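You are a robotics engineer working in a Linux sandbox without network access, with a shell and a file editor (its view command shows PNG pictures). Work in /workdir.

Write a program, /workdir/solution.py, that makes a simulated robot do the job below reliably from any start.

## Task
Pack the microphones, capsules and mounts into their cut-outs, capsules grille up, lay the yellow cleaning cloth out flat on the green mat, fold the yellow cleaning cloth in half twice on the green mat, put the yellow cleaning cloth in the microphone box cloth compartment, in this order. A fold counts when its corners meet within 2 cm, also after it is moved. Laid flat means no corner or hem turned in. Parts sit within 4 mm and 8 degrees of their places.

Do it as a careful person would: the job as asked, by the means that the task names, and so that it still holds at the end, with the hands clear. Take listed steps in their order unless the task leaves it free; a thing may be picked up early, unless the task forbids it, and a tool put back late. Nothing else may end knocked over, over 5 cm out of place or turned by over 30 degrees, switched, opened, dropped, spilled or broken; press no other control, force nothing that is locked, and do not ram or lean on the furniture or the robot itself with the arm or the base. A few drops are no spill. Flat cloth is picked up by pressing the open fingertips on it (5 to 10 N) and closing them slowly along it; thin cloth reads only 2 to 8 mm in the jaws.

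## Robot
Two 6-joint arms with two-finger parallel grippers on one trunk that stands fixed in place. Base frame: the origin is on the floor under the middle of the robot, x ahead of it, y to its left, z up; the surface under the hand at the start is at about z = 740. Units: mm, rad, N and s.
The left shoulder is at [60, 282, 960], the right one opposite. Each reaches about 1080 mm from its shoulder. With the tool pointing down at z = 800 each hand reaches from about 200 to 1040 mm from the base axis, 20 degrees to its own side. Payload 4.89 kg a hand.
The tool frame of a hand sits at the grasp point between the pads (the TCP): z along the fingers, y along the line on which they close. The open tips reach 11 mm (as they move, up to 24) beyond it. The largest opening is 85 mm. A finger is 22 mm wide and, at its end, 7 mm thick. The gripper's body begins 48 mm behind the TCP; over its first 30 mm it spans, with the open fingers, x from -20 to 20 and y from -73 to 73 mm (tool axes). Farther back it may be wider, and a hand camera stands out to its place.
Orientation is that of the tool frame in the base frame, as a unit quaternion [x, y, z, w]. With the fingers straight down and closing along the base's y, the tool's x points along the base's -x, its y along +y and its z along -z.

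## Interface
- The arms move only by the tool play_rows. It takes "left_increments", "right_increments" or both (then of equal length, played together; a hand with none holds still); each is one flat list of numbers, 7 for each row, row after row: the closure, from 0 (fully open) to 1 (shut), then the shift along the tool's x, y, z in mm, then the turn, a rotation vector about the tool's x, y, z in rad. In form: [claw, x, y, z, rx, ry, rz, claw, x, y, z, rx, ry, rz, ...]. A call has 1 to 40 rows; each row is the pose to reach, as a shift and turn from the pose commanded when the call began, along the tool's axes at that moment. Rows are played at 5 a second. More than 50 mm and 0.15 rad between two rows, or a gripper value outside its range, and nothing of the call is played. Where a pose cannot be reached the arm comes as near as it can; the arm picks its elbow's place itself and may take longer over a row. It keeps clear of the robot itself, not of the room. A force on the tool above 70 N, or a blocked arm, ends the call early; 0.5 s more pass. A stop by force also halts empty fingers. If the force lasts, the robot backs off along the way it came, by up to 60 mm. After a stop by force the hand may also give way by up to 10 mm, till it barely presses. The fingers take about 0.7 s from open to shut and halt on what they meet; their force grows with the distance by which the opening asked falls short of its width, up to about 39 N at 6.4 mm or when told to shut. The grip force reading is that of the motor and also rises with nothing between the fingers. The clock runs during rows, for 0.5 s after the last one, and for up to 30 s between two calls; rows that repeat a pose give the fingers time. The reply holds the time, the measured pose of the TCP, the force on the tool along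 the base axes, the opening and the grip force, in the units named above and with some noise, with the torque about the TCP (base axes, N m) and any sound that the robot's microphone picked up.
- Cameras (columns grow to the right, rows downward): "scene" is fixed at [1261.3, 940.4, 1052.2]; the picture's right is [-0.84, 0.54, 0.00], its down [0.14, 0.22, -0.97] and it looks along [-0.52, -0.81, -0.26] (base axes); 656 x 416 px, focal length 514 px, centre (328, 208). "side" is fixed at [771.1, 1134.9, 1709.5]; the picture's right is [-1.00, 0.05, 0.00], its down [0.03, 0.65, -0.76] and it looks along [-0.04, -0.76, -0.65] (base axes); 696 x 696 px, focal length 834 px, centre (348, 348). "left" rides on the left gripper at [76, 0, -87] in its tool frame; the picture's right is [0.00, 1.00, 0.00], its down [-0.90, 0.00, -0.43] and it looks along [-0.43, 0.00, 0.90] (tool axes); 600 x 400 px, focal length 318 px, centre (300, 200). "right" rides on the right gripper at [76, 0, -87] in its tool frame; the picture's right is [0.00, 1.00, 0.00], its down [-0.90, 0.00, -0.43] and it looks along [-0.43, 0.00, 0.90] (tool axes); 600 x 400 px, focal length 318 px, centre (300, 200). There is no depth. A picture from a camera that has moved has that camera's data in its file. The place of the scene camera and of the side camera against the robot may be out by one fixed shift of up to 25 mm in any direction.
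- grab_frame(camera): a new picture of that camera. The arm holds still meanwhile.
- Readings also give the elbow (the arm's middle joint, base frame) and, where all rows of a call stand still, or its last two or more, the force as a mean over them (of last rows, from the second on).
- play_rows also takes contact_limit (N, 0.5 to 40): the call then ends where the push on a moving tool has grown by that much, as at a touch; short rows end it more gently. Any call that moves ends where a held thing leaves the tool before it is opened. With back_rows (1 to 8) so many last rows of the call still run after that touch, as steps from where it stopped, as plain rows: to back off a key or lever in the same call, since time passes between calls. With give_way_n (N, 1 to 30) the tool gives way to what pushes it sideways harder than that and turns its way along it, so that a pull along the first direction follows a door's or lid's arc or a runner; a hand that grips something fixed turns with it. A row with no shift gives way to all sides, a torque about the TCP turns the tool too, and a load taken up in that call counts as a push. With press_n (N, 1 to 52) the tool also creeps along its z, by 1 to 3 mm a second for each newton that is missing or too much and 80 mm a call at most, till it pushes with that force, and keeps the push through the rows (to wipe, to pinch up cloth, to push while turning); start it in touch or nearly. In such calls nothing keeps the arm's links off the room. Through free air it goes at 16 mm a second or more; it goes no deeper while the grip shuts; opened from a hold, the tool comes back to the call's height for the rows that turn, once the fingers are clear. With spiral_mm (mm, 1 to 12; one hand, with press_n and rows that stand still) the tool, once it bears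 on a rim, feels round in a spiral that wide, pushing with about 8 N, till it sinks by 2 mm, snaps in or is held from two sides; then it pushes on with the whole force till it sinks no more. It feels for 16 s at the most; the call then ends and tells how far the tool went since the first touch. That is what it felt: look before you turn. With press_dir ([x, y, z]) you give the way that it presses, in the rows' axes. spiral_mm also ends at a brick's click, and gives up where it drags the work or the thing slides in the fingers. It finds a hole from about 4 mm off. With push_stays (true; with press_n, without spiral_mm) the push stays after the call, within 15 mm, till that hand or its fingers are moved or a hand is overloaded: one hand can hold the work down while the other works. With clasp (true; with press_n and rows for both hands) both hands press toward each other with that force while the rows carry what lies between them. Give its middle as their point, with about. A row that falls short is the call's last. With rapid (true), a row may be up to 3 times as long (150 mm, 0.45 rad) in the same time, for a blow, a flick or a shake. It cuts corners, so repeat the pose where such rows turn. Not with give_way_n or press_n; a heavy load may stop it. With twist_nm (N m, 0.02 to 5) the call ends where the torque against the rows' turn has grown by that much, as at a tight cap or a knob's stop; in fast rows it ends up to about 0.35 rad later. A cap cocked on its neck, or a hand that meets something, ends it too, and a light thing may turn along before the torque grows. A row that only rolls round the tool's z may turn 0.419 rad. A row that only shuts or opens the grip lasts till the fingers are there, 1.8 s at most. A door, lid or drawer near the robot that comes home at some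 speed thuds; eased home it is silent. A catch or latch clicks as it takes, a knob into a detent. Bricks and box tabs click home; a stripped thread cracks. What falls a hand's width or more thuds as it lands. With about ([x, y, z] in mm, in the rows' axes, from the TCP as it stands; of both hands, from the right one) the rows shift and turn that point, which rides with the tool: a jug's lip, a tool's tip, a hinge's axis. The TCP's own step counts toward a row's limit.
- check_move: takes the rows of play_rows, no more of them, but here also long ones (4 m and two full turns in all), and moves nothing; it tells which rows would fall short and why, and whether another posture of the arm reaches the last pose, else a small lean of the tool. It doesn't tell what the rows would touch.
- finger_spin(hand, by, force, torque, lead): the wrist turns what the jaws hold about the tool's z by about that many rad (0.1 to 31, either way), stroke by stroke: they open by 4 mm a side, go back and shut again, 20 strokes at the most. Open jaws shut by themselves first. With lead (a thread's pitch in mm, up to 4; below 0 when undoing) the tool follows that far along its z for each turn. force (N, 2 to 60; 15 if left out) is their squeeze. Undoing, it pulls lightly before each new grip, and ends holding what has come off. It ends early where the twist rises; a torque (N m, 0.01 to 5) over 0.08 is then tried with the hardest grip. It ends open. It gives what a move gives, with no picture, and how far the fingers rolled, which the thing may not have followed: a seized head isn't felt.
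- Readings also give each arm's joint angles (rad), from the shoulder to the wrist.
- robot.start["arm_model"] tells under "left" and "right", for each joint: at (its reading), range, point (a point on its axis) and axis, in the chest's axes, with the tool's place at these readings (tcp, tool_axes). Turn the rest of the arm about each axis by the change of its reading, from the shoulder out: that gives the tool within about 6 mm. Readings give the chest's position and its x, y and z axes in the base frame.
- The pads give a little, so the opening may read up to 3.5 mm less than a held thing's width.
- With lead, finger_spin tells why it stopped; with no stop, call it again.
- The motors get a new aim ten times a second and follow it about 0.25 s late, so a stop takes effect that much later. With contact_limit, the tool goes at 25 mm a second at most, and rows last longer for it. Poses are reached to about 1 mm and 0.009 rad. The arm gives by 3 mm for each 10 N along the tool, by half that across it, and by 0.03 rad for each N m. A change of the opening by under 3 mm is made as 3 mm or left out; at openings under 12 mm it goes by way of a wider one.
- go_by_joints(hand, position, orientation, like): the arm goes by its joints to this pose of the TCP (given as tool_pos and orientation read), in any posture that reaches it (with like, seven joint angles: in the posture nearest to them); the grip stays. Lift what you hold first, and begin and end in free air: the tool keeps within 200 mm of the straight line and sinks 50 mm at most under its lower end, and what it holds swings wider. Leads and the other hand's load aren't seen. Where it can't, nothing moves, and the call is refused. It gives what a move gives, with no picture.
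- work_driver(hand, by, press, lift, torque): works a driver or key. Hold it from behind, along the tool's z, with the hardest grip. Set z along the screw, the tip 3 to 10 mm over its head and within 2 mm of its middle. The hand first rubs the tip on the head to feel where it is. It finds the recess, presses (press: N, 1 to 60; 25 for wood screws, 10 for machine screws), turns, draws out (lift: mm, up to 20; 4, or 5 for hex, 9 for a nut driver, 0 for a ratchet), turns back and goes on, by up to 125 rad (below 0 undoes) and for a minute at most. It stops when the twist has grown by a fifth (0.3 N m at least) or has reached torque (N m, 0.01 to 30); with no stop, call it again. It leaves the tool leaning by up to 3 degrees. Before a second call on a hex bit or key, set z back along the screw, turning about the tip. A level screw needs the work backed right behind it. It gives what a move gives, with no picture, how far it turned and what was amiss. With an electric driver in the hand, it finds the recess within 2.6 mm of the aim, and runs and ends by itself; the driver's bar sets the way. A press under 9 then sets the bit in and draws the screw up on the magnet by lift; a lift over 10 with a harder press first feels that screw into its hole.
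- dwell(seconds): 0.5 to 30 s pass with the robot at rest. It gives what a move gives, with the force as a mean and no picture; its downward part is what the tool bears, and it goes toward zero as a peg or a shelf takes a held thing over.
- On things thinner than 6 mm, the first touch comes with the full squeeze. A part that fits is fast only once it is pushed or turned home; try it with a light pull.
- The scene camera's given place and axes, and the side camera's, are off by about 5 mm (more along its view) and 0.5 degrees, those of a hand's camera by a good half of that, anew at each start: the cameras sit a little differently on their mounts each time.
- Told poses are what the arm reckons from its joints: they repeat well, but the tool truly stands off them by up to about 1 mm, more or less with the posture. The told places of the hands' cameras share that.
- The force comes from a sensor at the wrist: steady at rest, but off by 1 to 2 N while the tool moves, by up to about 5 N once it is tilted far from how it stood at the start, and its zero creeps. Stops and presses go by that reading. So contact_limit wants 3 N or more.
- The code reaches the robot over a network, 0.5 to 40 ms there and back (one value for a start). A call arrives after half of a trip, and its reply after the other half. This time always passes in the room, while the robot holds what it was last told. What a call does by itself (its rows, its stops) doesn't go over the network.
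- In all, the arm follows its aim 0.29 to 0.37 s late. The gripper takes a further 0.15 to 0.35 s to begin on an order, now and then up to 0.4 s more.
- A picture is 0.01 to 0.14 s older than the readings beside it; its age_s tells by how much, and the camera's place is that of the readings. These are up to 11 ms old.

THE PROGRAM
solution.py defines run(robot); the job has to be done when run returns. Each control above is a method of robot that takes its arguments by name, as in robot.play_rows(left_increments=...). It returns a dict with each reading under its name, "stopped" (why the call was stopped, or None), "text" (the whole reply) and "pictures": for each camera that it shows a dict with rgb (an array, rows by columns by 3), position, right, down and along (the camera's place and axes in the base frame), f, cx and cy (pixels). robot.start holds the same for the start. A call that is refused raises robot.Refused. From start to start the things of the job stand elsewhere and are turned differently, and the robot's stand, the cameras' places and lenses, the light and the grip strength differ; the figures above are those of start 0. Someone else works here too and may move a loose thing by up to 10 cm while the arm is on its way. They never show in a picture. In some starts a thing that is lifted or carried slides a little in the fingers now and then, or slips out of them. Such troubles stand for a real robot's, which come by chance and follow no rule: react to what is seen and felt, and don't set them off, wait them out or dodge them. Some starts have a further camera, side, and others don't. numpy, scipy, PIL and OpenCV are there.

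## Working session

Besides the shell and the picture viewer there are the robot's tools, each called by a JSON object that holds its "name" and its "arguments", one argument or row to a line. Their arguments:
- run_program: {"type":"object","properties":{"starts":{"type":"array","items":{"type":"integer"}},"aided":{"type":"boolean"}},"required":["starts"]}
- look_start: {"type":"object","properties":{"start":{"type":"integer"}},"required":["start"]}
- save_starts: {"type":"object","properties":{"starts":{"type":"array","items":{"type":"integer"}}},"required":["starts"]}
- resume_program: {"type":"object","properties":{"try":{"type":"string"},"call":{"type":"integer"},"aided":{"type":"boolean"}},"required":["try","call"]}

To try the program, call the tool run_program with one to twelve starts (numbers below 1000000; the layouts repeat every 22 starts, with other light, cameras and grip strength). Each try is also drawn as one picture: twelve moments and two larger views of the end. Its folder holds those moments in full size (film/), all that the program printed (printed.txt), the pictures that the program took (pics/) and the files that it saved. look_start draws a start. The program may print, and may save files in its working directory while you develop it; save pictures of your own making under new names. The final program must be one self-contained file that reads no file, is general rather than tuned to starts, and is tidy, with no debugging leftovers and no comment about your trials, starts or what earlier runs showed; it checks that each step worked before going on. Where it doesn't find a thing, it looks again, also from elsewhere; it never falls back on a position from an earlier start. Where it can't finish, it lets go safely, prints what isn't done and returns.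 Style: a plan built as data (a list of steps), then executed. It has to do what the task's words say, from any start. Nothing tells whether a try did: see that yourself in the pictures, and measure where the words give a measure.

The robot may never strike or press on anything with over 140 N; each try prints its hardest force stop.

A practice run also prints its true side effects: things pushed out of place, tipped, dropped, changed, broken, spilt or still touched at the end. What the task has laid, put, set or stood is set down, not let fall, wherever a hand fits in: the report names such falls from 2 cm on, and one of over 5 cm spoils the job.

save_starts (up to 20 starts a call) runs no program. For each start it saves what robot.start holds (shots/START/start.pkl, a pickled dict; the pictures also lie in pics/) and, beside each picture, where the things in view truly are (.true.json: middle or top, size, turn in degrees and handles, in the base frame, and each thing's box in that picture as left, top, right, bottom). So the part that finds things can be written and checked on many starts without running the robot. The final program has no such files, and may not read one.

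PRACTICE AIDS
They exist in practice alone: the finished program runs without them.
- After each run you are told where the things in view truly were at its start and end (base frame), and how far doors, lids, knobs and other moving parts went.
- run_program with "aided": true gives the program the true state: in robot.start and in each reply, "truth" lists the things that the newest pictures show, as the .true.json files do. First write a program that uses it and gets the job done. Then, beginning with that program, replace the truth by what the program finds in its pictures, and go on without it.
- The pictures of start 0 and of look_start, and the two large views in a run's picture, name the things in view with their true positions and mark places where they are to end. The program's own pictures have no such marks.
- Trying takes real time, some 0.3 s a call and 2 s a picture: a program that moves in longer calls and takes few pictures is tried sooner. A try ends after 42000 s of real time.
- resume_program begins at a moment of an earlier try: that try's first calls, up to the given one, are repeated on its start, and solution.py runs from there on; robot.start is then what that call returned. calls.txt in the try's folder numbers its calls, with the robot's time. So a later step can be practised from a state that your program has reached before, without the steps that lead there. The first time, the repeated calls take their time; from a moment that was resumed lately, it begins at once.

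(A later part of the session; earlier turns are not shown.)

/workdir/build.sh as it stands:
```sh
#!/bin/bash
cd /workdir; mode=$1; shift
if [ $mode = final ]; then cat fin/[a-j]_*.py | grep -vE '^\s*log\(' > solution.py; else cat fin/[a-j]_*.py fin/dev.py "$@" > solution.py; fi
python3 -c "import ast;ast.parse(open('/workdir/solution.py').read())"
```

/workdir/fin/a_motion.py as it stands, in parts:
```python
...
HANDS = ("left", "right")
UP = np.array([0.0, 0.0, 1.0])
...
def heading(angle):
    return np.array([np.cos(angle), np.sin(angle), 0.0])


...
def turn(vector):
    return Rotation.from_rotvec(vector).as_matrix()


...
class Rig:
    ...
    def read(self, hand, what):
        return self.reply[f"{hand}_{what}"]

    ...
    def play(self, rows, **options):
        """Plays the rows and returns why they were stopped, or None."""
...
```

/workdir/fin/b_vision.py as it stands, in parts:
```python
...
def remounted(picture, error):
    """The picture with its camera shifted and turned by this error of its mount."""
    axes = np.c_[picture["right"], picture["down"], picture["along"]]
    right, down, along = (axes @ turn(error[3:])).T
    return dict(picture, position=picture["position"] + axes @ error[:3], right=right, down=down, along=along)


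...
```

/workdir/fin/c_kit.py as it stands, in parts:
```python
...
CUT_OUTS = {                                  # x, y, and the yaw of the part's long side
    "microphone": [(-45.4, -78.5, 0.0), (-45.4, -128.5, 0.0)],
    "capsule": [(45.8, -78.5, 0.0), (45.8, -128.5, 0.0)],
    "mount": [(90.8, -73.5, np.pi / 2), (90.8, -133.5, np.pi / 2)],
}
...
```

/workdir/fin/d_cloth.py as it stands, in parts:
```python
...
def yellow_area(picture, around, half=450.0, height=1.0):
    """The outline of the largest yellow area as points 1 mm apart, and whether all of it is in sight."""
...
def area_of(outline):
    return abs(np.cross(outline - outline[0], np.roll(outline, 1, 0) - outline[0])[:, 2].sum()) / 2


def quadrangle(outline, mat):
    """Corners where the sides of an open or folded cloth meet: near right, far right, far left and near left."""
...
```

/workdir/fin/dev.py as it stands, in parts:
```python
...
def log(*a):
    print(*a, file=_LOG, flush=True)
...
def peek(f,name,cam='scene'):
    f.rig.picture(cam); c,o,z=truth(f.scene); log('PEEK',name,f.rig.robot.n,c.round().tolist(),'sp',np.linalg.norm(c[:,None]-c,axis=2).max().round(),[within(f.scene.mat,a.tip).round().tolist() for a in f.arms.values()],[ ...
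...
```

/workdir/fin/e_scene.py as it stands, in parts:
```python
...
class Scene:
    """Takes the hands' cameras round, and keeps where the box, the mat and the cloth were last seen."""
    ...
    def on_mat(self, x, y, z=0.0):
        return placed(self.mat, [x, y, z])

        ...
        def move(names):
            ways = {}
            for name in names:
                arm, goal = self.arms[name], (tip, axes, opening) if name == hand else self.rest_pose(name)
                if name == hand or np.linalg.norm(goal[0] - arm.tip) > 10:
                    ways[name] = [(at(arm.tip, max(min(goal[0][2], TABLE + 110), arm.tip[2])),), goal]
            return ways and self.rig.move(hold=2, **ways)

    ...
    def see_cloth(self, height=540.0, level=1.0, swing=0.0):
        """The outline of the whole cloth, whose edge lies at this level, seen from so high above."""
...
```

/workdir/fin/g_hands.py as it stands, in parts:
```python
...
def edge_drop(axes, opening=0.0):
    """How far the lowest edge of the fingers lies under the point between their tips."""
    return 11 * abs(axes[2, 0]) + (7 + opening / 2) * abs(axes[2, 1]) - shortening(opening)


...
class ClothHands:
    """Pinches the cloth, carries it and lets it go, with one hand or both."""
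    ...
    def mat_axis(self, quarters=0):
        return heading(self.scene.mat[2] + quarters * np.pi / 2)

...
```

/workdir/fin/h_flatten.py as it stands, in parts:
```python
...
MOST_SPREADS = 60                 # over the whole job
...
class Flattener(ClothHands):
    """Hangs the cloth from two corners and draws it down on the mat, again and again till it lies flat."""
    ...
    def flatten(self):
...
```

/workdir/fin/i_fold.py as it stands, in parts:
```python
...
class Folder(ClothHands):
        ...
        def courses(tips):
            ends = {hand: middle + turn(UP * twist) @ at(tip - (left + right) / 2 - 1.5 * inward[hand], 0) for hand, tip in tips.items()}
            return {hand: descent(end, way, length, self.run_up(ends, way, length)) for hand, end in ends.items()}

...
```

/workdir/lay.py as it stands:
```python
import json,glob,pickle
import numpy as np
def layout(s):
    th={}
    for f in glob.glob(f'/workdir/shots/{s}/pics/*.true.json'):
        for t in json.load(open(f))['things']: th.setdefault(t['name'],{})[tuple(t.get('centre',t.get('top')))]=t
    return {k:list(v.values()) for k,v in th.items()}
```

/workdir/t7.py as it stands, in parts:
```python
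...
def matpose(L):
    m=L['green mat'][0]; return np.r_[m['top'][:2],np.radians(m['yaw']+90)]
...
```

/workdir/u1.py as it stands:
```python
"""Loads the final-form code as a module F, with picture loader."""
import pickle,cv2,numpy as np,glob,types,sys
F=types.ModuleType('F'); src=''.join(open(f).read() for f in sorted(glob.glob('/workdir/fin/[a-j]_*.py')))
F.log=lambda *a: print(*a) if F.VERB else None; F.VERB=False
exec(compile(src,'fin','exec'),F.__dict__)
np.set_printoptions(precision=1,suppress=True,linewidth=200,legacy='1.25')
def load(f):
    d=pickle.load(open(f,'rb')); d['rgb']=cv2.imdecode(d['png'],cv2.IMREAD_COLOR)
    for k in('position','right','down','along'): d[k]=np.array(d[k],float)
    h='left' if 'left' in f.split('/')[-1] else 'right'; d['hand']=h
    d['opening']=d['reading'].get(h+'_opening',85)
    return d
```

View /workdir/v/a.jpg

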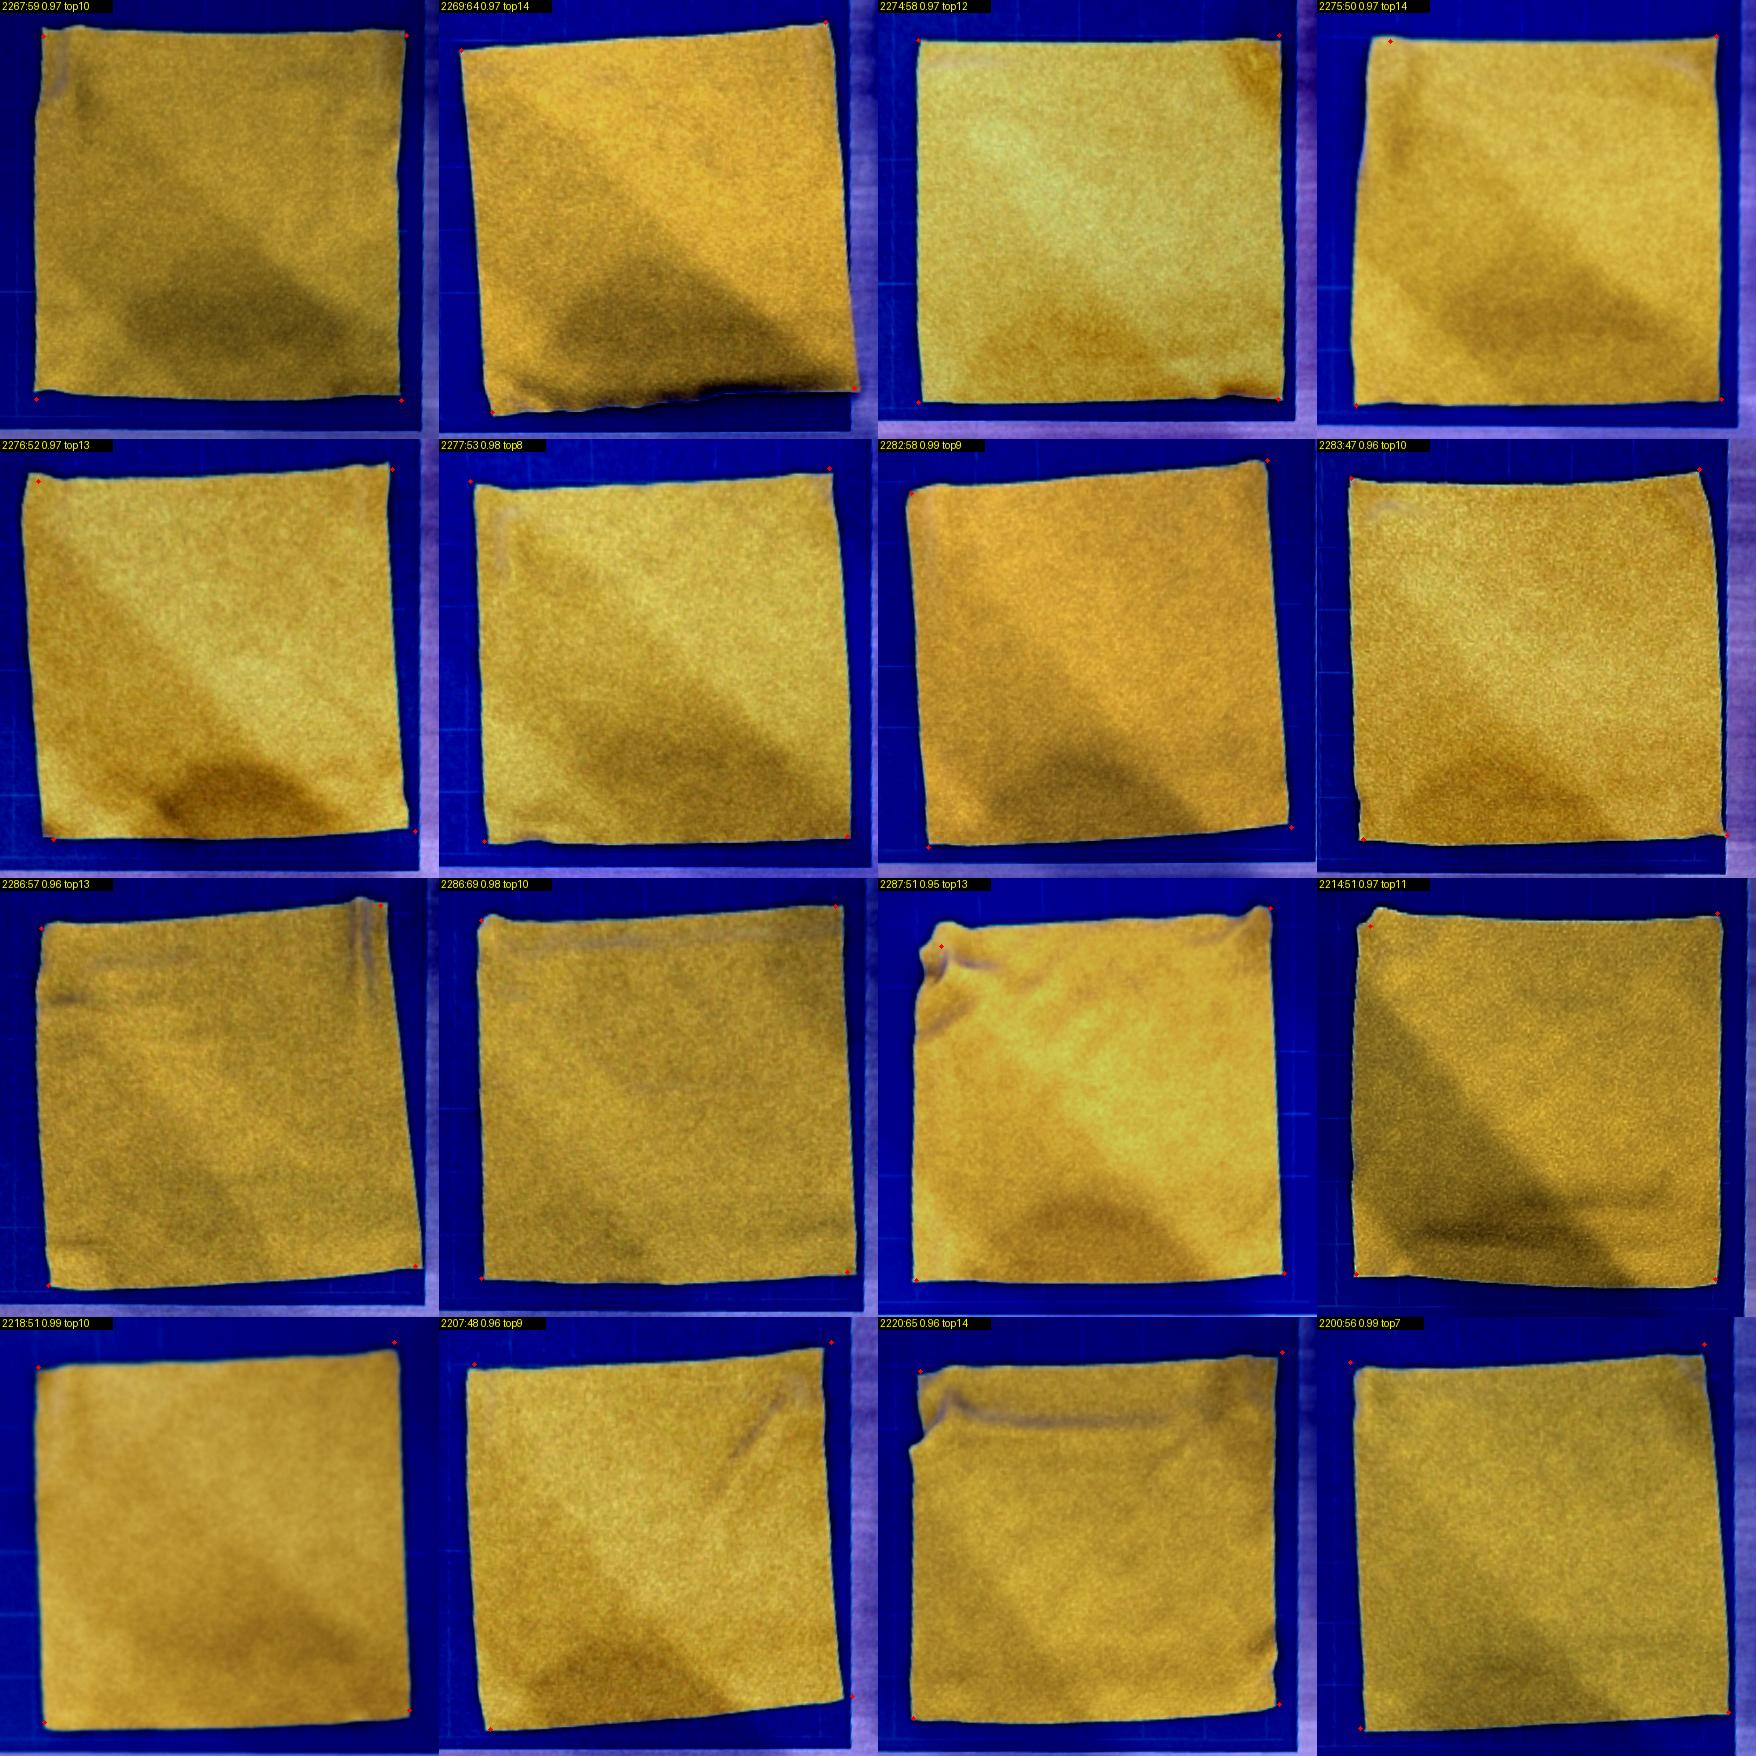

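```bash
cd /workdir; cat > w4.py <<'E'
"""collect nearly flat looks with calibrated outlines"""
from u1 import *
import re
from lay import layout
from t7 import matpose
out=[]
for d in sorted(glob.glob('runs/034_*')+glob.glob('runs/039_*')+glob.glob('runs/045_*')+[x for r in sys.argv[1:] for x in glob.glob(f'runs/{r}_*')]):
    s=int(d.split('start')[1]); m=matpose(layout(s%22)); err=np.zeros(6); prev=None; mv=''
    L=open(d+'/log.txt').read().split('\n')
    for i,l in enumerate(L):
        if l.startswith('calib left'):
            a=re.findall(r'\[([^\]]*)\]',l); err=np.r_[np.array(a[1].split(),float),np.radians(eval('['+a[2]+']'))]
        if l.startswith(('SPREAD','DRAW','FETCH')): mv=' '.join(l.split()[:3]) if l[0]=='S' else l[:4]
        if l.startswith('STAGE'):
            st=eval(l[6:])
            if st['name']=='look':
                if st.get('area',0)>.93:
                    p=load(f"{d}/p{st['pic']:03d}_left.pkl"); p['opening']=85; p=F.remounted(p,err)
                    t=[t for t in p['truth'] if t['name']=='yellow cleaning cloth'][0]; c=np.array(t['own_corners'],float)
                    o,w=F.yellow_area(p,c.mean(0))
                    out.append(dict(run=d[5:8],s=s,pic=st['pic'],mat=m,err=err,outline=o,true=c,open=t['lies_open'],top=t['top_z']-740,move=mv,prev=prev,taken=L[i+1].startswith('STEP fold')))
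                prev=st.get('area'); mv=''
pickle.dump(out,open('flats.pkl','wb')); print(len(out))
E
python3 w4.py; cat > w5.py <<'E'
from u1 import *
D=pickle.load(open('flats.pkl','rb')); np.set_printoptions(precision=0)
def fitsq(c,side):
    ideal=np.array([[-1,-1],[1,-1],[1,1],[-1,1]])*side/2; best=None
    for drop in range(4):
        k=[i for i in range(4) if i!=drop]; a=c[k,:2]-c[k,:2].mean(0); b=ideal[k]-ideal[k].mean(0)
        th=np.arctan2((b[:,0]*a[:,1]-b[:,1]*a[:,0]).sum(),(a*b).sum()); R=F.turn([0,0,th])[:2,:2]; q=(ideal-ideal[k].mean(0))@R.T+c[k,:2].mean(0); e=np.linalg.norm(q-c[:,:2],axis=1)
        if best is None or e[k].sum()<best[0]: best=(e[k].sum(),e)
    return best[1]
for d in D:
    if d['move']=='': continue
    q=F.quadrangle(d['outline'],d['mat']); P=np.array([k.point for k in q]); c=d['true'][[np.linalg.norm(d['true']-p,axis=1).argmin() for p in P]]
    d['e']=fitsq(c,293); d['c']=c; d['q']=q
D=[d for d in D if 'e' in d]
if __name__=='__main__':
  for d in sorted(D,key=lambda d:d['e'].max()):
    q=d['q']; c=d['c']
    if F.area_of(d['outline'])/292**2<.985: continue
    print(d['run'],d['s'],d['pic'],'T' if d['taken'] else ' ',d['move'][7:].ljust(7),'e',d['e'],'z',c[:,2]-740,'top',int(d['top']),d['open'],'A %.3f'%(F.area_of(d['outline'])/292**2),'L',np.array([k.lengths[0] for k in q]),'g',np.array([k.gap for k in q]))
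  print(len(D))
E
python3 w5.py
```

```text
174
045 2269 64 T 1 95    e [0. 0. 0. 4.] z [7. 2. 2. 1.] top 14 0.97 A 1.019 L [292. 298. 295. 294.] g [-1.  4.  2.  5.]
039 2212 51   1 93    e [1. 1. 1. 5.] z [5. 1. 1. 1.] top 10 0.98 A 1.024 L [292. 299. 296. 296.] g [ 2.  5.  0. 12.]
039 2202 59 T 1 90    e [5. 1. 1. 2.] z [6. 1. 1. 1.] top 9 0.99 A 1.033 L [299. 298. 298. 295.] g [5. 3. 6. 7.]
045 2274 58 T 1 90    e [5. 2. 2. 2.] z [8. 1. 6. 1.] top 12 0.97 A 1.019 L [290. 296. 295. 299.] g [3. 3. 4. 7.]
039 2200 55   1 -4    e [5. 0. 1. 1.] z [1. 1. 2. 2.] top 9 0.99 A 1.038 L [302. 298. 296. 297.] g [14.  4.  3.  5.]
045 2267 59 T 1 85    e [1. 1. 5. 1.] z [5. 1. 6. 4.] top 10 0.97 A 1.026 L [299. 297. 296. 294.] g [5. 0. 6. 4.]
045 2275 47   1 89    e [0. 2. 2. 5.] z [ 1.  1.  1. 14.] top 14 0.98 A 1.030 L [300. 289. 296. 302.] g [4. 3. 1. 9.]
039 2212 60 T 1 91    e [2. 2. 6. 2.] z [2. 1. 4. 1.] top 9 0.98 A 1.030 L [298. 293. 295. 300.] g [5. 2. 1. 5.]
034 2004 54 T 1 2     e [4. 2. 3. 7.] z [6. 1. 1. 9.] top 13 0.97 A 1.017 L [295. 292. 298. 295.] g [4. 2. 4. 6.]
034 2004 47   -1 -3   e [2. 2. 7. 1.] z [1. 9. 1. 1.] top 9 0.99 A 1.026 L [299. 292. 292. 299.] g [4. 1. 2. 1.]
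045 2277 53 T 1 89    e [1. 7. 2. 3.] z [3. 1. 1. 1.] top 8 0.98 A 1.020 L [298. 295. 287. 300.] g [ 6.  5. -1.  6.]
034 2002 53   1 88    e [2. 8. 4. 2.] z [1. 1. 5. 1.] top 9 0.96 A 1.011 L [296. 295. 293. 292.] g [7. 2. 2. 5.]
034 2021 46   1 89    e [2. 2. 0. 8.] z [1. 2. 1. 4.] top 9 0.98 A 1.025 L [302. 294. 293. 295.] g [10.  3.  1.  7.]
034 2002 54   1 -3    e [1. 3. 8. 3.] z [ 1.  1. 10.  1.] top 10 0.96 A 1.012 L [303. 295. 283. 295.] g [ 8.  3. -2.  6.]
039 2212 52   1 85    e [4. 3. 9. 3.] z [1. 4. 1. 1.] top 10 0.99 A 1.033 L [299. 296. 297. 298.] g [10.  1.  8.  4.]
039 2200 56 T 1 90    e [1. 9. 1. 1.] z [3. 1. 1. 3.] top 7 0.99 A 1.039 L [298. 294. 298. 303.] g [6. 5. 5. 5.]
039 2200 54   1 83    e [4. 3. 9. 2.] z [1. 1. 4. 3.] top 11 0.99 A 1.036 L [302. 296. 296. 299.] g [13.  4.  6.  5.]
039 2202 46 T 1 2     e [2. 2. 2. 9.] z [1. 1. 1. 1.] top 7 0.98 A 1.028 L [298. 297. 291. 299.] g [7. 2. 3. 6.]
039 2219 55 T 1 92    e [1. 9. 3. 3.] z [ 1. 14.  1.  2.] top 14 1.0 A 1.034 L [298. 295. 297. 298.] g [ 3. -0.  7.  5.]
045 2275 45   1 27    e [2. 9. 0. 2.] z [1. 1. 1. 1.] top 8 0.98 A 1.020 L [292. 298. 295. 296.] g [ 2.  5.  3. 10.]
034 2016 61   1 87    e [9. 5. 3. 3.] z [1. 3. 2. 1.] top 10 0.97 A 1.009 L [292. 294. 296. 291.] g [11.  2.  0.  6.]
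034 2004 50 T 1 89    e [2. 2. 4. 9.] z [1. 1. 1. 9.] top 9 0.98 A 1.021 L [298. 298. 291. 295.] g [4. 5. 1. 5.]
034 2009 105   1 86    e [ 4.  4.  3. 10.] z [1. 1. 2. 1.] top 10 0.98 A 1.013 L [294. 297. 291. 296.] g [ 5.  4. -0.  7.]
045 2286 69 T 1 94    e [ 1.  2. 10.  2.] z [7. 1. 1. 1.] top 10 0.98 A 1.016 L [299. 293. 287. 299.] g [6. 2. 2. 6.]
039 2207 48 T 1 89    e [10.  3.  3.  0.] z [1. 2. 2. 1.] top 9 0.96 A 1.009 L [288. 294. 296. 296.] g [ 3. -2.  5.  9.]
045 2282 58 T 1 87    e [ 1.  1. 10.  2.] z [1. 1. 9. 5.] top 9 0.99 A 1.037 L [302. 297. 295. 298.] g [7. 2. 5. 6.]
045 2276 52 T 1 81    e [ 2. 10.  3.  4.] z [ 1.  7.  7. 13.] top 13 0.97 A 1.017 L [298. 297. 289. 293.] g [ 6. -2.  3.  5.]
034 2016 47 T 1 -18   e [ 1. 11.  2.  3.] z [5. 1. 1. 1.] top 8 0.97 A 1.008 L [295. 295. 289. 295.] g [ 3. -0.  3.  7.]
039 2200 44           e [ 3.  0.  2. 11.] z [2. 1. 1. 1.] top 6 0.98 A 1.012 L [299. 297. 291. 289.] g [2. 4. 2. 6.]
045 2287 47   1 91    e [ 2.  2.  1. 11.] z [1. 2. 1. 1.] top 14 0.95 A 0.993 L [294. 283. 296. 285.] g [ 4.  1. -3.  4.]
034 2012 52   1 87    e [ 5.  3. 11.  2.] z [10.  1.  3.  1.] top 10 0.98 A 1.023 L [298. 294. 296. 294.] g [9. 6. 3. 3.]
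034 2009 106   1 -5    e [ 3. 11.  3.  5.] z [1. 1. 1. 1.] top 8 0.98 A 1.015 L [298. 296. 287. 298.] g [4. 4. 1. 6.]
039 2218 51 T 1 87    e [ 1.  1. 11.  1.] z [ 1.  1. 10.  1.] top 10 0.99 A 1.033 L [300. 297. 295. 297.] g [6. 3. 7. 6.]
034 2012 56 T 1 88    e [ 4.  2. 11.  2.] z [6. 1. 5. 1.] top 10 0.98 A 1.023 L [299. 298. 289. 297.] g [8. 4. 0. 8.]
034 2004 49   1 -3    e [ 1. 12.  2.  2.] z [ 1.  1. 10.  1.] top 12 0.98 A 1.015 L [300. 287. 290. 302.] g [ 6.  5. -4.  5.]
034 2002 56   1 88    e [ 3. 12.  3.  3.] z [1. 1. 1. 1.] top 12 0.98 A 1.025 L [294. 294. 298. 301.] g [ 6. 15. -0.  7.]
045 2287 59   1 84    e [ 4. 12.  1.  5.] z [1. 5. 4. 1.] top 11 0.98 A 1.022 L [294. 299. 293. 298.] g [ 4.  4.  4. 10.]
034 2004 48   1 88    e [ 3.  3. 12.  3.] z [1. 1. 5. 1.] top 15 0.98 A 1.012 L [299. 285. 294. 300.] g [ 5. -0.  3.  7.]
034 2007 58 T 1 86    e [ 2.  3. 12.  4.] z [11.  1.  6.  1.] top 11 0.95 A 1.010 L [293. 297. 288. 300.] g [7. 7. 2. 6.]
034 2014 61   1 -2    e [ 1.  2.  3. 13.] z [ 1.  2.  3. 10.] top 10 0.98 A 1.023 L [298. 293. 292. 300.] g [ 7.  1.  3. 11.]
034 2014 60   1 71    e [ 2.  0.  1. 13.] z [ 1.  2.  2. 10.] top 10 0.99 A 1.029 L [296. 297. 296. 296.] g [ 5.  2.  0. 11.]
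039 2220 61   1 95    e [ 4. 13.  4.  4.] z [1. 1. 2. 1.] top 13 0.97 A 1.020 L [300. 292. 297. 299.] g [ 6.  9.  9. 15.]
039 2200 47   1 94    e [ 0.  2.  2. 13.] z [4. 1. 1. 1.] top 10 0.99 A 1.031 L [301. 290. 297. 302.] g [ 5.  7.  1. 16.]
045 2287 48   1 84    e [ 6.  2. 14.  4.] z [1. 1. 1. 1.] top 12 0.97 A 1.017 L [297. 291. 297. 295.] g [11.  2.  7.  5.]
045 2282 55   1 87    e [14.  1.  4.  5.] z [7. 1. 1. 1.] top 7 0.99 A 1.036 L [300. 301. 294. 296.] g [14.  6.  3.  7.]
034 2016 62   1 -5    e [ 3.  4. 15.  6.] z [1. 2. 1. 1.] top 10 0.95 A 1.003 L [294. 292. 289. 298.] g [12.  4.  3.  7.]
045 2279 106   1 82    e [ 4.  3. 15.  3.] z [2. 1. 5. 1.] top 16 0.96 A 1.017 L [303. 297. 277. 301.] g [4. 2. 1. 6.]
045 2282 54   1 89    e [ 3.  2.  3. 15.] z [1. 1. 1. 7.] top 7 0.99 A 1.030 L [292. 297. 297. 301.] g [ 5.  2.  6. 13.]
034 2016 59   1 87    e [ 2.  2.  2. 15.] z [1. 2. 5. 1.] top 8 0.97 A 1.019 L [297. 299. 294. 289.] g [ 2.  4.  2. 10.]
034 2009 107   1 87    e [ 2.  1. 15.  1.] z [1. 1. 1. 1.] top 12 0.97 A 1.017 L [297. 289. 298. 297.] g [6. 6. 8. 4.]
039 2200 53   1 83    e [ 3. 15.  5.  7.] z [1. 1. 1. 1.] top 10 0.96 A 1.004 L [293. 292. 290. 300.] g [ 5.  7.  7. 13.]
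045 2286 56   1 90    e [16.  5.  4.  1.] z [1. 1. 1. 6.] top 9 0.96 A 1.009 L [291. 289. 298. 296.] g [3. 4. 6. 6.]
045 2283 47 T 1 20    e [ 1. 16.  2.  3.] z [4. 1. 2. 9.] top 10 0.96 A 1.018 L [291. 297. 295. 299.] g [4. 5. 2. 8.]
034 2012 51   1 -7    e [ 3. 16.  3.  6.] z [1. 1. 2. 9.] top 11 0.98 A 1.009 L [294. 296. 292. 295.] g [3. 4. 2. 8.]
039 2212 53   1 -3    e [16.  5.  7.  3.] z [1. 4. 1. 1.] top 12 0.98 A 1.022 L [293. 292. 298. 302.] g [11.  3. 12.  5.]
034 2002 59   -1 -68  e [ 1.  3.  2. 16.] z [5. 1. 1. 6.] top 10 0.97 A 1.016 L [296. 296. 290. 297.] g [ 1.  9.  4. 11.]
034 2022 52 T 1 83    e [16.  3.  2.  2.] z [1. 8. 5. 1.] top 9 0.96 A 1.013 L [289. 293. 296. 298.] g [ 6.  3. -0.  5.]
045 2286 57 T 1 87    e [ 3.  6. 16.  5.] z [6. 1. 1. 1.] top 13 0.96 A 1.009 L [299. 283. 291. 302.] g [6. 3. 7. 8.]
039 2220 56   1 91    e [ 8.  4. 17. 10.] z [ 1.  1.  1. 10.] top 12 0.95 A 1.000 L [291. 285. 301. 298.] g [15.  2. 10. 11.]
039 2201 50   1 80    e [ 6.  2. 17.  4.] z [14.  1.  1.  1.] top 14 0.96 A 1.012 L [303. 297. 285. 294.] g [14.  5.  8.  4.]
039 2220 57   1 -1    e [18.  0.  4.  4.] z [1. 1. 1. 9.] top 13 0.98 A 1.021 L [295. 298. 297. 293.] g [12.  2.  6.  9.]
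034 2002 47 T 1 1     e [ 2. 18.  1.  3.] z [1. 1. 7. 1.] top 8 0.96 A 1.007 L [287. 294. 296. 297.] g [4. 7. 2. 5.]
034 2012 50   1 38    e [ 3. 19.  3.  6.] z [1. 3. 1. 9.] top 11 0.98 A 1.011 L [298. 294. 292. 294.] g [3. 5. 6. 8.]
039 2214 51 T 1 86    e [ 2.  2. 19.  4.] z [5. 1. 1. 1.] top 11 0.97 A 1.023 L [299. 295. 291. 297.] g [9. 0. 9. 4.]
039 2220 65 T 1 82    e [ 7.  5. 19.  3.] z [3. 2. 1. 1.] top 14 0.96 A 1.006 L [293. 292. 291. 298.] g [6. 2. 6. 9.]
045 2282 56   1 -4    e [19.  3.  5.  3.] z [7. 2. 1. 2.] top 7 0.98 A 1.036 L [299. 298. 296. 299.] g [13.  4.  6.  7.]
039 2200 50   1 91    e [ 2. 19.  4.  6.] z [1. 1. 2. 1.] top 9 0.97 A 1.006 L [290. 299. 293. 295.] g [ 4. 19.  0.  7.]
039 2220 58   1 91    e [ 3. 20.  3.  1.] z [10.  1.  1.  2.] top 12 0.99 A 1.030 L [300. 294. 298. 299.] g [ 9. 20.  5.  6.]
039 2220 63   1 -3    e [ 3.  1. 20.  2.] z [1. 1. 1. 2.] top 12 0.96 A 1.012 L [295. 292. 294. 299.] g [12.  1.  7.  8.]
034 2022 51   1 -2    e [ 1. 21.  0.  1.] z [1. 8. 1. 1.] top 12 0.96 A 1.006 L [292. 289. 297. 295.] g [8. 4. 3. 7.]
045 2287 49   1 -3    e [ 7. 21.  6.  3.] z [1. 1. 1. 1.] top 14 0.97 A 1.006 L [292. 288. 297. 300.] g [13. 13.  7.  4.]
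045 2282 52   1 91    e [ 5. 21.  4.  3.] z [ 9. 11.  1. 14.] top 14 0.98 A 1.028 L [292. 297. 302. 296.] g [ 7.  7.  4. 10.]
039 2200 45   1 28    e [ 1. 21.  2.  3.] z [1. 1. 4. 1.] top 12 0.97 A 1.012 L [296. 288. 297. 298.] g [ 4. 13.  6.  8.]
045 2279 108   1 92    e [ 4. 22.  1.  4.] z [5. 1. 4. 3.] top 9 0.98 A 1.036 L [298. 297. 299. 297.] g [ 3. 13.  3.  7.]
034 2003 54 T 1 89    e [ 1.  3. 22.  4.] z [ 1.  2. 10. 10.] top 15 0.97 A 1.012 L [299. 297. 288. 294.] g [7. 5. 5. 6.]
039 2220 64   1 90    e [ 3. 22.  2.  2.] z [3. 1. 1. 2.] top 13 0.96 A 1.008 L [292. 288. 300. 299.] g [ 5. 16.  6.  8.]
039 2220 62   1 86    e [ 4.  2. 23.  2.] z [1. 1. 2. 1.] top 11 0.96 A 1.006 L [292. 293. 295. 298.] g [11.  5. 10.  8.]
045 2282 53   1 87    e [ 2.  1. 24.  2.] z [9. 1. 6. 1.] top 9 0.98 A 1.033 L [301. 298. 292. 299.] g [ 9.  3. 10.  5.]
045 2282 50   1 86    e [ 7.  5. 12. 24.] z [ 1.  2. 14. 10.] top 14 0.96 A 1.005 L [301. 288. 284. 300.] g [ 5.  3.  3. 16.]
039 2219 53   1 82    e [24.  4.  5.  4.] z [23.  1.  1.  1.] top 23 0.98 A 1.024 L [297. 297. 294. 298.] g [15.  2.  3.  4.]
034 2002 55   1 92    e [ 1.  1. 24.  1.] z [1. 1. 1. 1.] top 15 0.96 A 1.011 L [292. 292. 298. 296.] g [ 6.  1. 13.  3.]
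045 2279 105   1 94    e [ 2.  1. 24.  3.] z [1. 3. 1. 3.] top 10 0.98 A 1.033 L [296. 297. 299. 297.] g [ 2.  5. 13.  3.]
045 2275 48   1 85    e [ 4.  8. 24.  4.] z [11.  1.  1.  2.] top 16 0.95 A 0.993 L [286. 277. 301. 305.] g [10. -0.  8.  6.]
045 2287 55   -1 -13  e [24.  5.  3.  6.] z [ 1. 12.  1.  1.] top 12 0.96 A 1.006 L [293. 296. 293. 294.] g [12.  8.  5.  6.]
045 2279 107   1 91    e [ 2.  2. 25.  3.] z [1. 1. 2. 3.] top 14 0.96 A 1.005 L [293. 284. 299. 297.] g [ 7.  1. 12.  7.]
045 2282 51   1 88    e [25.  6. 11.  7.] z [10.  1.  2. 11.] top 11 0.97 A 1.010 L [302. 298. 287. 293.] g [15.  3. 14.  8.]
045 2282 57   1 92    e [ 9. 26. 10.  4.] z [1. 9. 8. 1.] top 14 0.96 A 1.012 L [300. 293. 285. 302.] g [ 7. 11.  2.  8.]
039 2219 54   1 -3    e [26.  6.  7.  2.] z [23.  7.  1.  1.] top 23 0.96 A 1.019 L [295. 297. 293. 300.] g [17.  6.  7.  3.]
045 2287 50   1 88    e [ 3. 27.  4.  5.] z [1. 1. 1. 2.] top 9 0.97 A 1.013 L [295. 290. 292. 300.] g [ 5. 11. -1.  6.]
045 2287 60   1 85    e [ 3.  5. 27.  3.] z [1. 2. 3. 2.] top 15 0.95 A 1.001 L [298. 279. 297. 300.] g [11.  5. 11.  8.]
034 2016 60   1 -2    e [ 2.  5.  6. 30.] z [1. 1. 1. 1.] top 11 0.95 A 0.995 L [296. 294. 286. 294.] g [ 5. 10.  8. 12.]
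045 2272 60   1 92    e [ 2. 30. 10. 10.] z [ 1.  7. 21.  4.] top 21 0.94 A 0.991 L [287. 295. 289. 296.] g [ 5. 14. -2. 10.]
034 2022 50   1 -57   e [ 1. 30.  1.  2.] z [1. 9. 1. 1.] top 10 0.95 A 0.996 L [289. 286. 300. 296.] g [9. 7. 5. 6.]
045 2269 62   1 89    e [31.  3.  8.  5.] z [29.  1.  1.  6.] top 29 0.94 A 1.000 L [297. 295. 290. 290.] g [19.  4.  6.  4.]
045 2275 50 T 1 86    e [ 1.  2. 32.  1.] z [1. 8. 1. 1.] top 14 0.97 A 1.011 L [294. 284. 295. 303.] g [5. 1. 3. 8.]
039 2219 52   1 92    e [ 3.  8.  6. 33.] z [ 4.  1.  1. 24.] top 24 0.97 A 1.005 L [294. 290. 296. 297.] g [ 7.  5.  2. 18.]
039 2212 48   1 83    e [ 8. 20. 36. 13.] z [1. 1. 1. 1.] top 23 0.95 A 0.990 L [294. 275. 301. 303.] g [10.  8. 16.  7.]
045 2287 51 T 1 82    e [ 1.  2. 37.  2.] z [2. 1. 1. 1.] top 13 0.95 A 0.992 L [299. 285. 284. 299.] g [ 8.  1. 10.  5.]
039 2219 51   1 92    e [ 3.  2. 37.  5.] z [ 1.  1. 19.  2.] top 19 0.94 A 0.987 L [303. 287. 277. 296.] g [4. 7. 2. 7.]
039 2212 50   1 87    e [ 4.  4. 37.  1.] z [1. 1. 1. 5.] top 15 0.96 A 1.014 L [297. 296. 289. 296.] g [10.  2. 11.  4.]
034 2021 47   1 -9    e [ 3.  5. 40.  6.] z [1. 1. 1. 5.] top 19 0.95 A 0.987 L [305. 279. 275. 305.] g [10.  5.  3.  9.]
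045 2275 46   1 83    e [ 3.  3. 47.  3.] z [1. 1. 1. 1.] top 13 0.97 A 1.015 L [300. 295. 292. 298.] g [ 8.  4. 28.  5.]
045 2272 59   1 77    e [12.  4. 47.  8.] z [ 8. 11.  1.  1.] top 12 0.94 A 0.994 L [298. 297. 281. 295.] g [15.  2. 19.  4.]
039 2200 46   1 84    e [ 3.  2. 48.  2.] z [1. 1. 1. 5.] top 16 0.95 A 0.996 L [300. 276. 294. 303.] g [ 8.  1. 10.  9.]
034 2007 49   1 81    e [ 1.  2. 48.  2.] z [1. 1. 1. 1.] top 7 0.97 A 1.010 L [299. 293. 286. 300.] g [ 5.  1. 19.  8.]
045 2287 56   1 106   e [ 2. 49.  0.  2.] z [1. 1. 2. 1.] top 17 0.96 A 1.008 L [293. 288. 300. 299.] g [ 7. 23.  4.  6.]
039 2212 49   1 84    e [ 5. 50.  5.  2.] z [1. 1. 5. 1.] top 14 0.94 A 0.992 L [292. 276. 299. 303.] g [ 6.  8.  6. 13.]
039 2200 52   1 90    e [ 5.  7. 52.  2.] z [1. 1. 1. 1.] top 13 0.95 A 0.992 L [282. 296. 297. 296.] g [ 3.  5. 30.  6.]
039 2212 54   1 90    e [ 6. 56.  7.  4.] z [1. 1. 1. 4.] top 16 0.94 A 0.989 L [300. 270. 289. 307.] g [8. 8. 1. 9.]
034 2012 53   1 -6    e [ 7. 56. 11.  4.] z [10.  1.  2.  1.] top 21 0.95 A 0.988 L [289. 284. 296. 303.] g [12. 23. 11.  2.]
039 2212 55   1 -4    e [ 2. 58.  2.  2.] z [1. 1. 2. 2.] top 17 0.95 A 1.002 L [292. 283. 297. 304.] g [ 7. 20. -1.  7.]
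034 2012 63   1 -3    e [ 7. 68.  5. 11.] z [ 8.  1.  1. 17.] top 17 0.96 A 1.009 L [295. 282. 298. 304.] g [ 8. 17.  2. 14.]
168
```

```bash
cd /workdir; python3 - <<'E'
import glob,pickle,collections
c=collections.defaultdict(list)
for f in sorted(glob.glob('runs/01[2-8]_*/p*.pkl')+glob.glob('runs/03[4-9]_*/p*.pkl')):
    if 'left' not in f and 'right' not in f: continue
    try: d=pickle.load(open(f,'rb'))
    except: continue
    h='left' if 'left' in f else 'right'; r=d.get('reading',{})
    o=r.get(h+'_opening',85)
    if o<3.5: c[f.split('/')[1]].append((f.split('/')[-1][:6],o,int(r[h+'_tool_pos'][2]-764)))
for k,v in c.items(): print(k,v[:14])
E
```

```text
012_start0 [('p019_l', 0.0, 13), ('p020_r', 0.8, 10), ('p022_l', 2.0, 1), ('p023_r', 0.8, 6), ('p027_l', 1.5, 13), ('p028_r', 0.8, 10), ('p030_l', 1.2, 2), ('p031_r', 0.8, 6), ('p033_l', 0.0, 13), ('p034_r', 0.0, 11), ('p036_l', 0.8, 4), ('p037_r', 2.0, 3), ('p039_l', 1.2, 14), ('p040_r', 0.0, 10)]
012_start14 [('p024_l', 0.0, 12), ('p025_r', 0.0, 11), ('p027_l', 1.9, 4), ('p028_r', 1.9, 3)]
012_start15 [('p017_l', 0.0, 15), ('p018_r', 1.6, 11), ('p020_l', 0.0, 15), ('p021_r', 1.2, 12), ('p023_l', 0.0, 15), ('p024_r', 1.2, 12), ('p026_l', 1.6, 5), ('p027_r', 1.2, 1), ('p031_l', 1.6, 14), ('p032_r', 0.0, 12), ('p034_l', 1.6, 2), ('p035_r', 2.3, 3), ('p039_l', 0.0, 13), ('p040_r', 0.0, 12)]
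012_start2 [('p020_l', 0.0, 11), ('p021_r', 0.0, 13), ('p023_l', 2.0, 3), ('p024_r', 1.6, 3), ('p027_l', 0.0, 11), ('p028_r', 1.6, 12), ('p030_l', 2.3, 6), ('p031_r', 1.2, 6), ('p034_l', 0.0, 11), ('p035_r', 1.2, 13), ('p037_l', 2.0, 6), ('p038_r', 1.2, 2), ('p041_l', 0.0, 11), ('p042_r', 0.0, 13)]
012_start7 [('p025_l', 0.0, 12), ('p026_r', 0.0, 12), ('p028_l', 2.0, 3), ('p029_r', 1.5, 3), ('p033_l', 0.0, 11), ('p034_r', 0.0, 12), ('p036_l', 2.0, 4), ('p037_r', 1.5, 4), ('p039_l', 1.5, 13), ('p040_r', 0.4, 14), ('p042_l', 1.5, 7), ('p043_r', 0.4, 4)]
012_start9 [('p021_l', 1.2, 12), ('p022_r', 0.0, 13), ('p024_l', 1.2, 1), ('p025_r', 2.1, 3)]
013_start0 [('p017_l', 1.5, 1), ('p022_l', 2.0, 7), ('p023_r', 1.5, 5), ('p025_l', 2.5, 3), ('p026_r', 1.5, 2)]
013_start12 [('p017_l', 2.1, 3), ('p019_l', 1.2, 4), ('p020_r', 1.5, 4), ('p023_l', 1.5, 3), ('p025_l', 1.5, 4), ('p026_r', 1.5, 5), ('p029_l', 2.1, 2), ('p030_r', 1.2, 3)]
013_start14 [('p021_l', 1.9, 2), ('p023_l', 1.9, 2), ('p024_r', 1.6, 3), ('p028_l', 1.9, 3), ('p030_l', 1.6, 1), ('p032_l', 2.5, 4), ('p033_r', 2.5, 5)]
013_start17 [('p017_l', 1.6, 4), ('p019_l', 1.6, 4), ('p021_l', 1.9, 1), ('p022_r', 0.0, 1), ('p024_l', 1.6, 2), ('p025_r', 1.6, 2), ('p027_l', 1.9, 4), ('p029_l', 1.6, 3), ('p030_r', 1.9, 2), ('p032_l', 1.9, 2), ('p033_r', 1.9, 3), ('p035_l', 1.6, 2), ('p036_r', 1.6, 3)]
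013_start2 [('p017_l', 1.6, 3), ('p021_l', 2.0, 5), ('p027_l', 2.3, 5), ('p028_r', 1.2, 3), ('p031_r', 1.6, 4)]
013_start20 [('p017_l', 1.6, 3), ('p019_l', 2.0, 2), ('p020_r', 1.6, 6), ('p023_l', 1.6, 2), ('p024_r', 1.6, 3), ('p027_l', 1.6, 2), ('p029_l', 1.6, 2), ('p030_r', 1.6, 2), ('p032_l', 1.6, 2), ('p034_l', 1.6, 3)]
013_start3 [('p017_l', 1.7, 4), ('p019_l', 1.7, 3), ('p023_l', 1.7, 2), ('p028_l', 1.7, 3)]
013_start5 [('p019_l', 2.0, 3), ('p021_l', 2.3, 3), ('p023_l', 1.6, 2), ('p024_r', 1.6, 2), ('p026_l', 2.0, 2), ('p027_r', 2.0, 2), ('p029_l', 1.6, 2), ('p030_r', 2.0, 4), ('p032_l', 1.6, 3), ('p033_r', 1.6, 2), ('p035_l', 2.0, 2)]
013_start7 [('p017_l', 1.5, 2), ('p019_l', 1.5, 2), ('p020_r', 2.0, 2), ('p022_l', 1.5, 3), ('p024_l', 0.9, 1), ('p025_r', 2.0, 3), ('p027_l', 1.5, 2), ('p028_r', 0.0, 2), ('p031_l', 2.0, 1), ('p032_r', 2.0, 3), ('p034_l', 1.5, 3), ('p035_r', 1.5, 3)]
013_start9 [('p017_l', 0.5, 4), ('p019_l', 2.1, 3), ('p021_l', 1.6, 2), ('p026_l', 1.6, 1), ('p027_r', 2.1, 5), ('p030_l', 2.1, 1), ('p031_r', 2.1, 7), ('p033_l', 2.1, 3), ('p034_r', 0.7, 3), ('p036_l', 2.1, 3), ('p037_r', 2.1, 5)]
014_start0 [('p004_l', 2.0, 8), ('p005_l', 2.0, 3), ('p007_l', 1.2, 9), ('p008_l', 1.2, 3)]
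015_start7 [('p003_l', 2.0, 6), ('p006_l', 2.0, 9)]
016_start7 [('p003_l', 2.4, 2), ('p004_r', 2.0, 3), ('p008_l', 1.5, 53), ('p010_l', 1.5, 22), ('p012_l', 1.5, 3)]
017_start0 [('p005_l', 2.0, 3), ('p007_l', 2.0, 3), ('p009_l', 1.5, 3), ('p012_l', 2.0, 5), ('p016_l', 2.8, 11), ('p021_l', 2.0, 19)]
018_start1 [('p048_l', 1.9, 4), ('p052_l', 1.9, 8), ('p057_l', 2.6, 17)]
018_start11 [('p064_l', 2.1, 5), ('p068_l', 2.1, 8), ('p073_l', 2.3, 16)]
018_start19 [('p064_l', 1.9, 4), ('p068_l', 1.9, 8), ('p073_l', 1.9, 17)]
018_start20 [('p070_l', 2.0, 4), ('p074_l', 2.0, 8), ('p079_l', 2.8, 18)]
018_start3 [('p055_l', 1.9, 5), ('p059_l', 1.9, 8)]
038_start1 [('p008_l', 1.9, 6)]
039_start2200 [('p060_l', 2.4, -1), ('p061_l', 2.0, 7)]
039_start2207 [('p051_l', 2.1, -1), ('p052_l', 2.3, 9)]
039_start2219 [('p058_l', 1.9, 0), ('p059_l', 1.9, 6), ('p064_l', 2.7, 18)]
```

```bash
cd /workdir; cat > z2.py <<'E'
def setup(robot,box,mat,err,edge=-214.):
    sc=Scene(robot); sc.errors['left']=np.r_[err[:3],np.radians(err[3:])]; sc.mat=np.r_[mat[:2],np.radians(mat[2])]; sc.box=np.r_[box[:2],np.radians(box[2])]; sc.edge=edge
    sc.packed={(k,i) for k in CUT_OUTS for i in (0,1)}
    return sc
V=[0]; IN=[0]
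def both(f,name):
    for h in HANDS: peek(f,name,h)
def carry(f,grips,courses,step):
    if len(grips)<2: return ClothHands.carry(f,grips,courses,step)
    V[0]+=1; IN[0]=20.*(V[0]%2==0); log('VARIANT',IN[0]); both(f,'hang')
    if not ClothHands.carry(f,grips,{h:c[:-1] for h,c in courses.items()},step): return False
    both(f,'near'); inw={'left':-f.mat_axis(1),'right':f.mat_axis(1)}
    if not ClothHands.carry(f,grips,{h:[c[-1]+inw[h]*IN[0]] for h,c in courses.items()},step): return False
    both(f,'down')
    if IN[0]:
        ClothHands.carry(f,grips,{h:[c[-1]] for h,c in courses.items()},10.); both(f,'out')
    return True
def unpinch(self,grips):
        rows = {}
        for hand, grip in grips.items():
            arm, out, wide = self.arms[hand], heading(grip.hold.line + grip.twist), grip.hold.width + 24
            rows[hand] = [(arm.tip + out * opening / 2 + UP * (edge_drop(arm.axes, opening) - edge_drop(arm.axes)), arm.axes, opening)
                          for opening in [0, 0, 0, 6, 12, 12, *np.arange(18, wide, 6), wide, wide]]
        self.rig.play(rows, press_n=4)
        self.rig.move(step=20, **{hand: [(self.arms[hand].tip + UP * 10,),(self.arms[hand].tip + UP * 30,)] for hand in grips})
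        if len(grips)>1: both(self,'open')
        self.rig.move(step=20, **{hand: [(self.arms[hand].tip + UP * 40,)] for hand in grips})
Flattener.carry=carry; Flattener.unpinch=unpinch; Flattener.lies_flat=lambda f,o:False; MOST_SPREADS=9
def main(robot):
    sc=setup(robot,(502.8,21.5,310.2),(845.7,278.3,-45.0),[-1.5,.4,1.3,-.17,.04,-.3]); sc.cloth=sc.on_mat(-20,-115)
    try: Flattener(sc).flatten()
    except Halt: sc.see_cloth()
E
./build.sh dev z2.py
```

```text
(no output)
```

{"name": "resume_program", "arguments": {
  "try": "045_start2283",
  "call": 200,
  "aided": true
}}

```text
start 2283: the program ran to its end; ended at 847 s after 217 calls; force stops 0; side effects: none; picture: runs/047_start2283/film.png
truly, at the start (base frame, mm): microphone box middle [646.0, 187.0, 754.0], turned -50.0 degrees; pencil microphone middle [675.0, 245.0, 758.0], turned 44.0 degrees; microphone capsule middle [740.0, 165.0, 762.0], turned 130.0 degrees; swivel mount middle [616.0, 234.0, 764.0], turned 36.0 degrees; pencil microphone middle [722.0, 275.0, 758.0], turned 37.0 degrees; microphone capsule middle [785.0, 203.0, 762.0], turned 130.0 degrees; swivel mount middle [671.0, 169.0, 764.0], turned 43.0 degrees; yellow cleaning cloth middle [1027.0, 601.0, 758.0], its own corners [[1016.0, 486.0, 741.0], [1027.0, 575.0, 741.0], [1042.0, 712.0, 745.0], [973.0, 564.0, 741.0]], 27% lying open; green mat top [845.0, 279.0, 740.0], turned -135.0 degrees; microphone box cloth compartment top [694.0, 228.0, 748.0], turned -50.0 degrees; red jack lead middle [592.0, -211.0, 743.0]; blue jack lead middle [543.0, -260.0, 743.0]; red jack plug middle [687.0, -279.0, 747.0], turned -135.0 degrees; red jack plug middle [661.0, -305.0, 747.0], turned -135.0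 degrees; blue jack plug middle [637.0, -329.0, 747.0], turned -135.0 degrees; blue jack plug middle [612.0, -354.0, 747.0], turned -135.0 degrees
truly, at the end (base frame, mm): microphone box middle [502.0, 21.0, 754.0], turned -50.0 degrees; pencil microphone middle [374.0, -27.0, 758.0], turned -140.0 degrees; microphone capsule middle [433.0, -96.0, 762.0], turned 129.0 degrees; swivel mount middle [506.0, -95.0, 764.0], turned -50.0 degrees; pencil microphone middle [412.0, 5.0, 759.0], turned 40.0 degrees; microphone capsule middle [472.0, -65.0, 762.0], turned 128.0 degrees; swivel mount middle [460.0, -134.0, 764.0], turned -50.0 degrees; yellow cleaning cloth middle [796.0, 256.0, 741.0], its own corners [[1000.0, 266.0, 744.0], [787.0, 460.0, 743.0], [591.0, 243.0, 741.0], [804.0, 48.0, 742.0]], 98% lying open; green mat top [845.0, 279.0, 740.0], turned -135.0 degrees; microphone box cloth compartment top [550.0, 62.0, 748.0], turned -50.0 degrees; blue jack lead middle [543.0, -260.0, 743.0]; blue jack plug middle [612.0, -354.0, 747.0], turned -135.0 degrees; blue jack plug middle [637.0, -329.0, 747.0], turned -135.0 degrees; red jack lead middle [592.0, -211.0, 743.0]; red jack plug middle [661.0, -305.0, 747.0], turned -135.0 degrees; red jack plug middle [687.0, -279.0, 747.0], turned -135.0 degrees
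```

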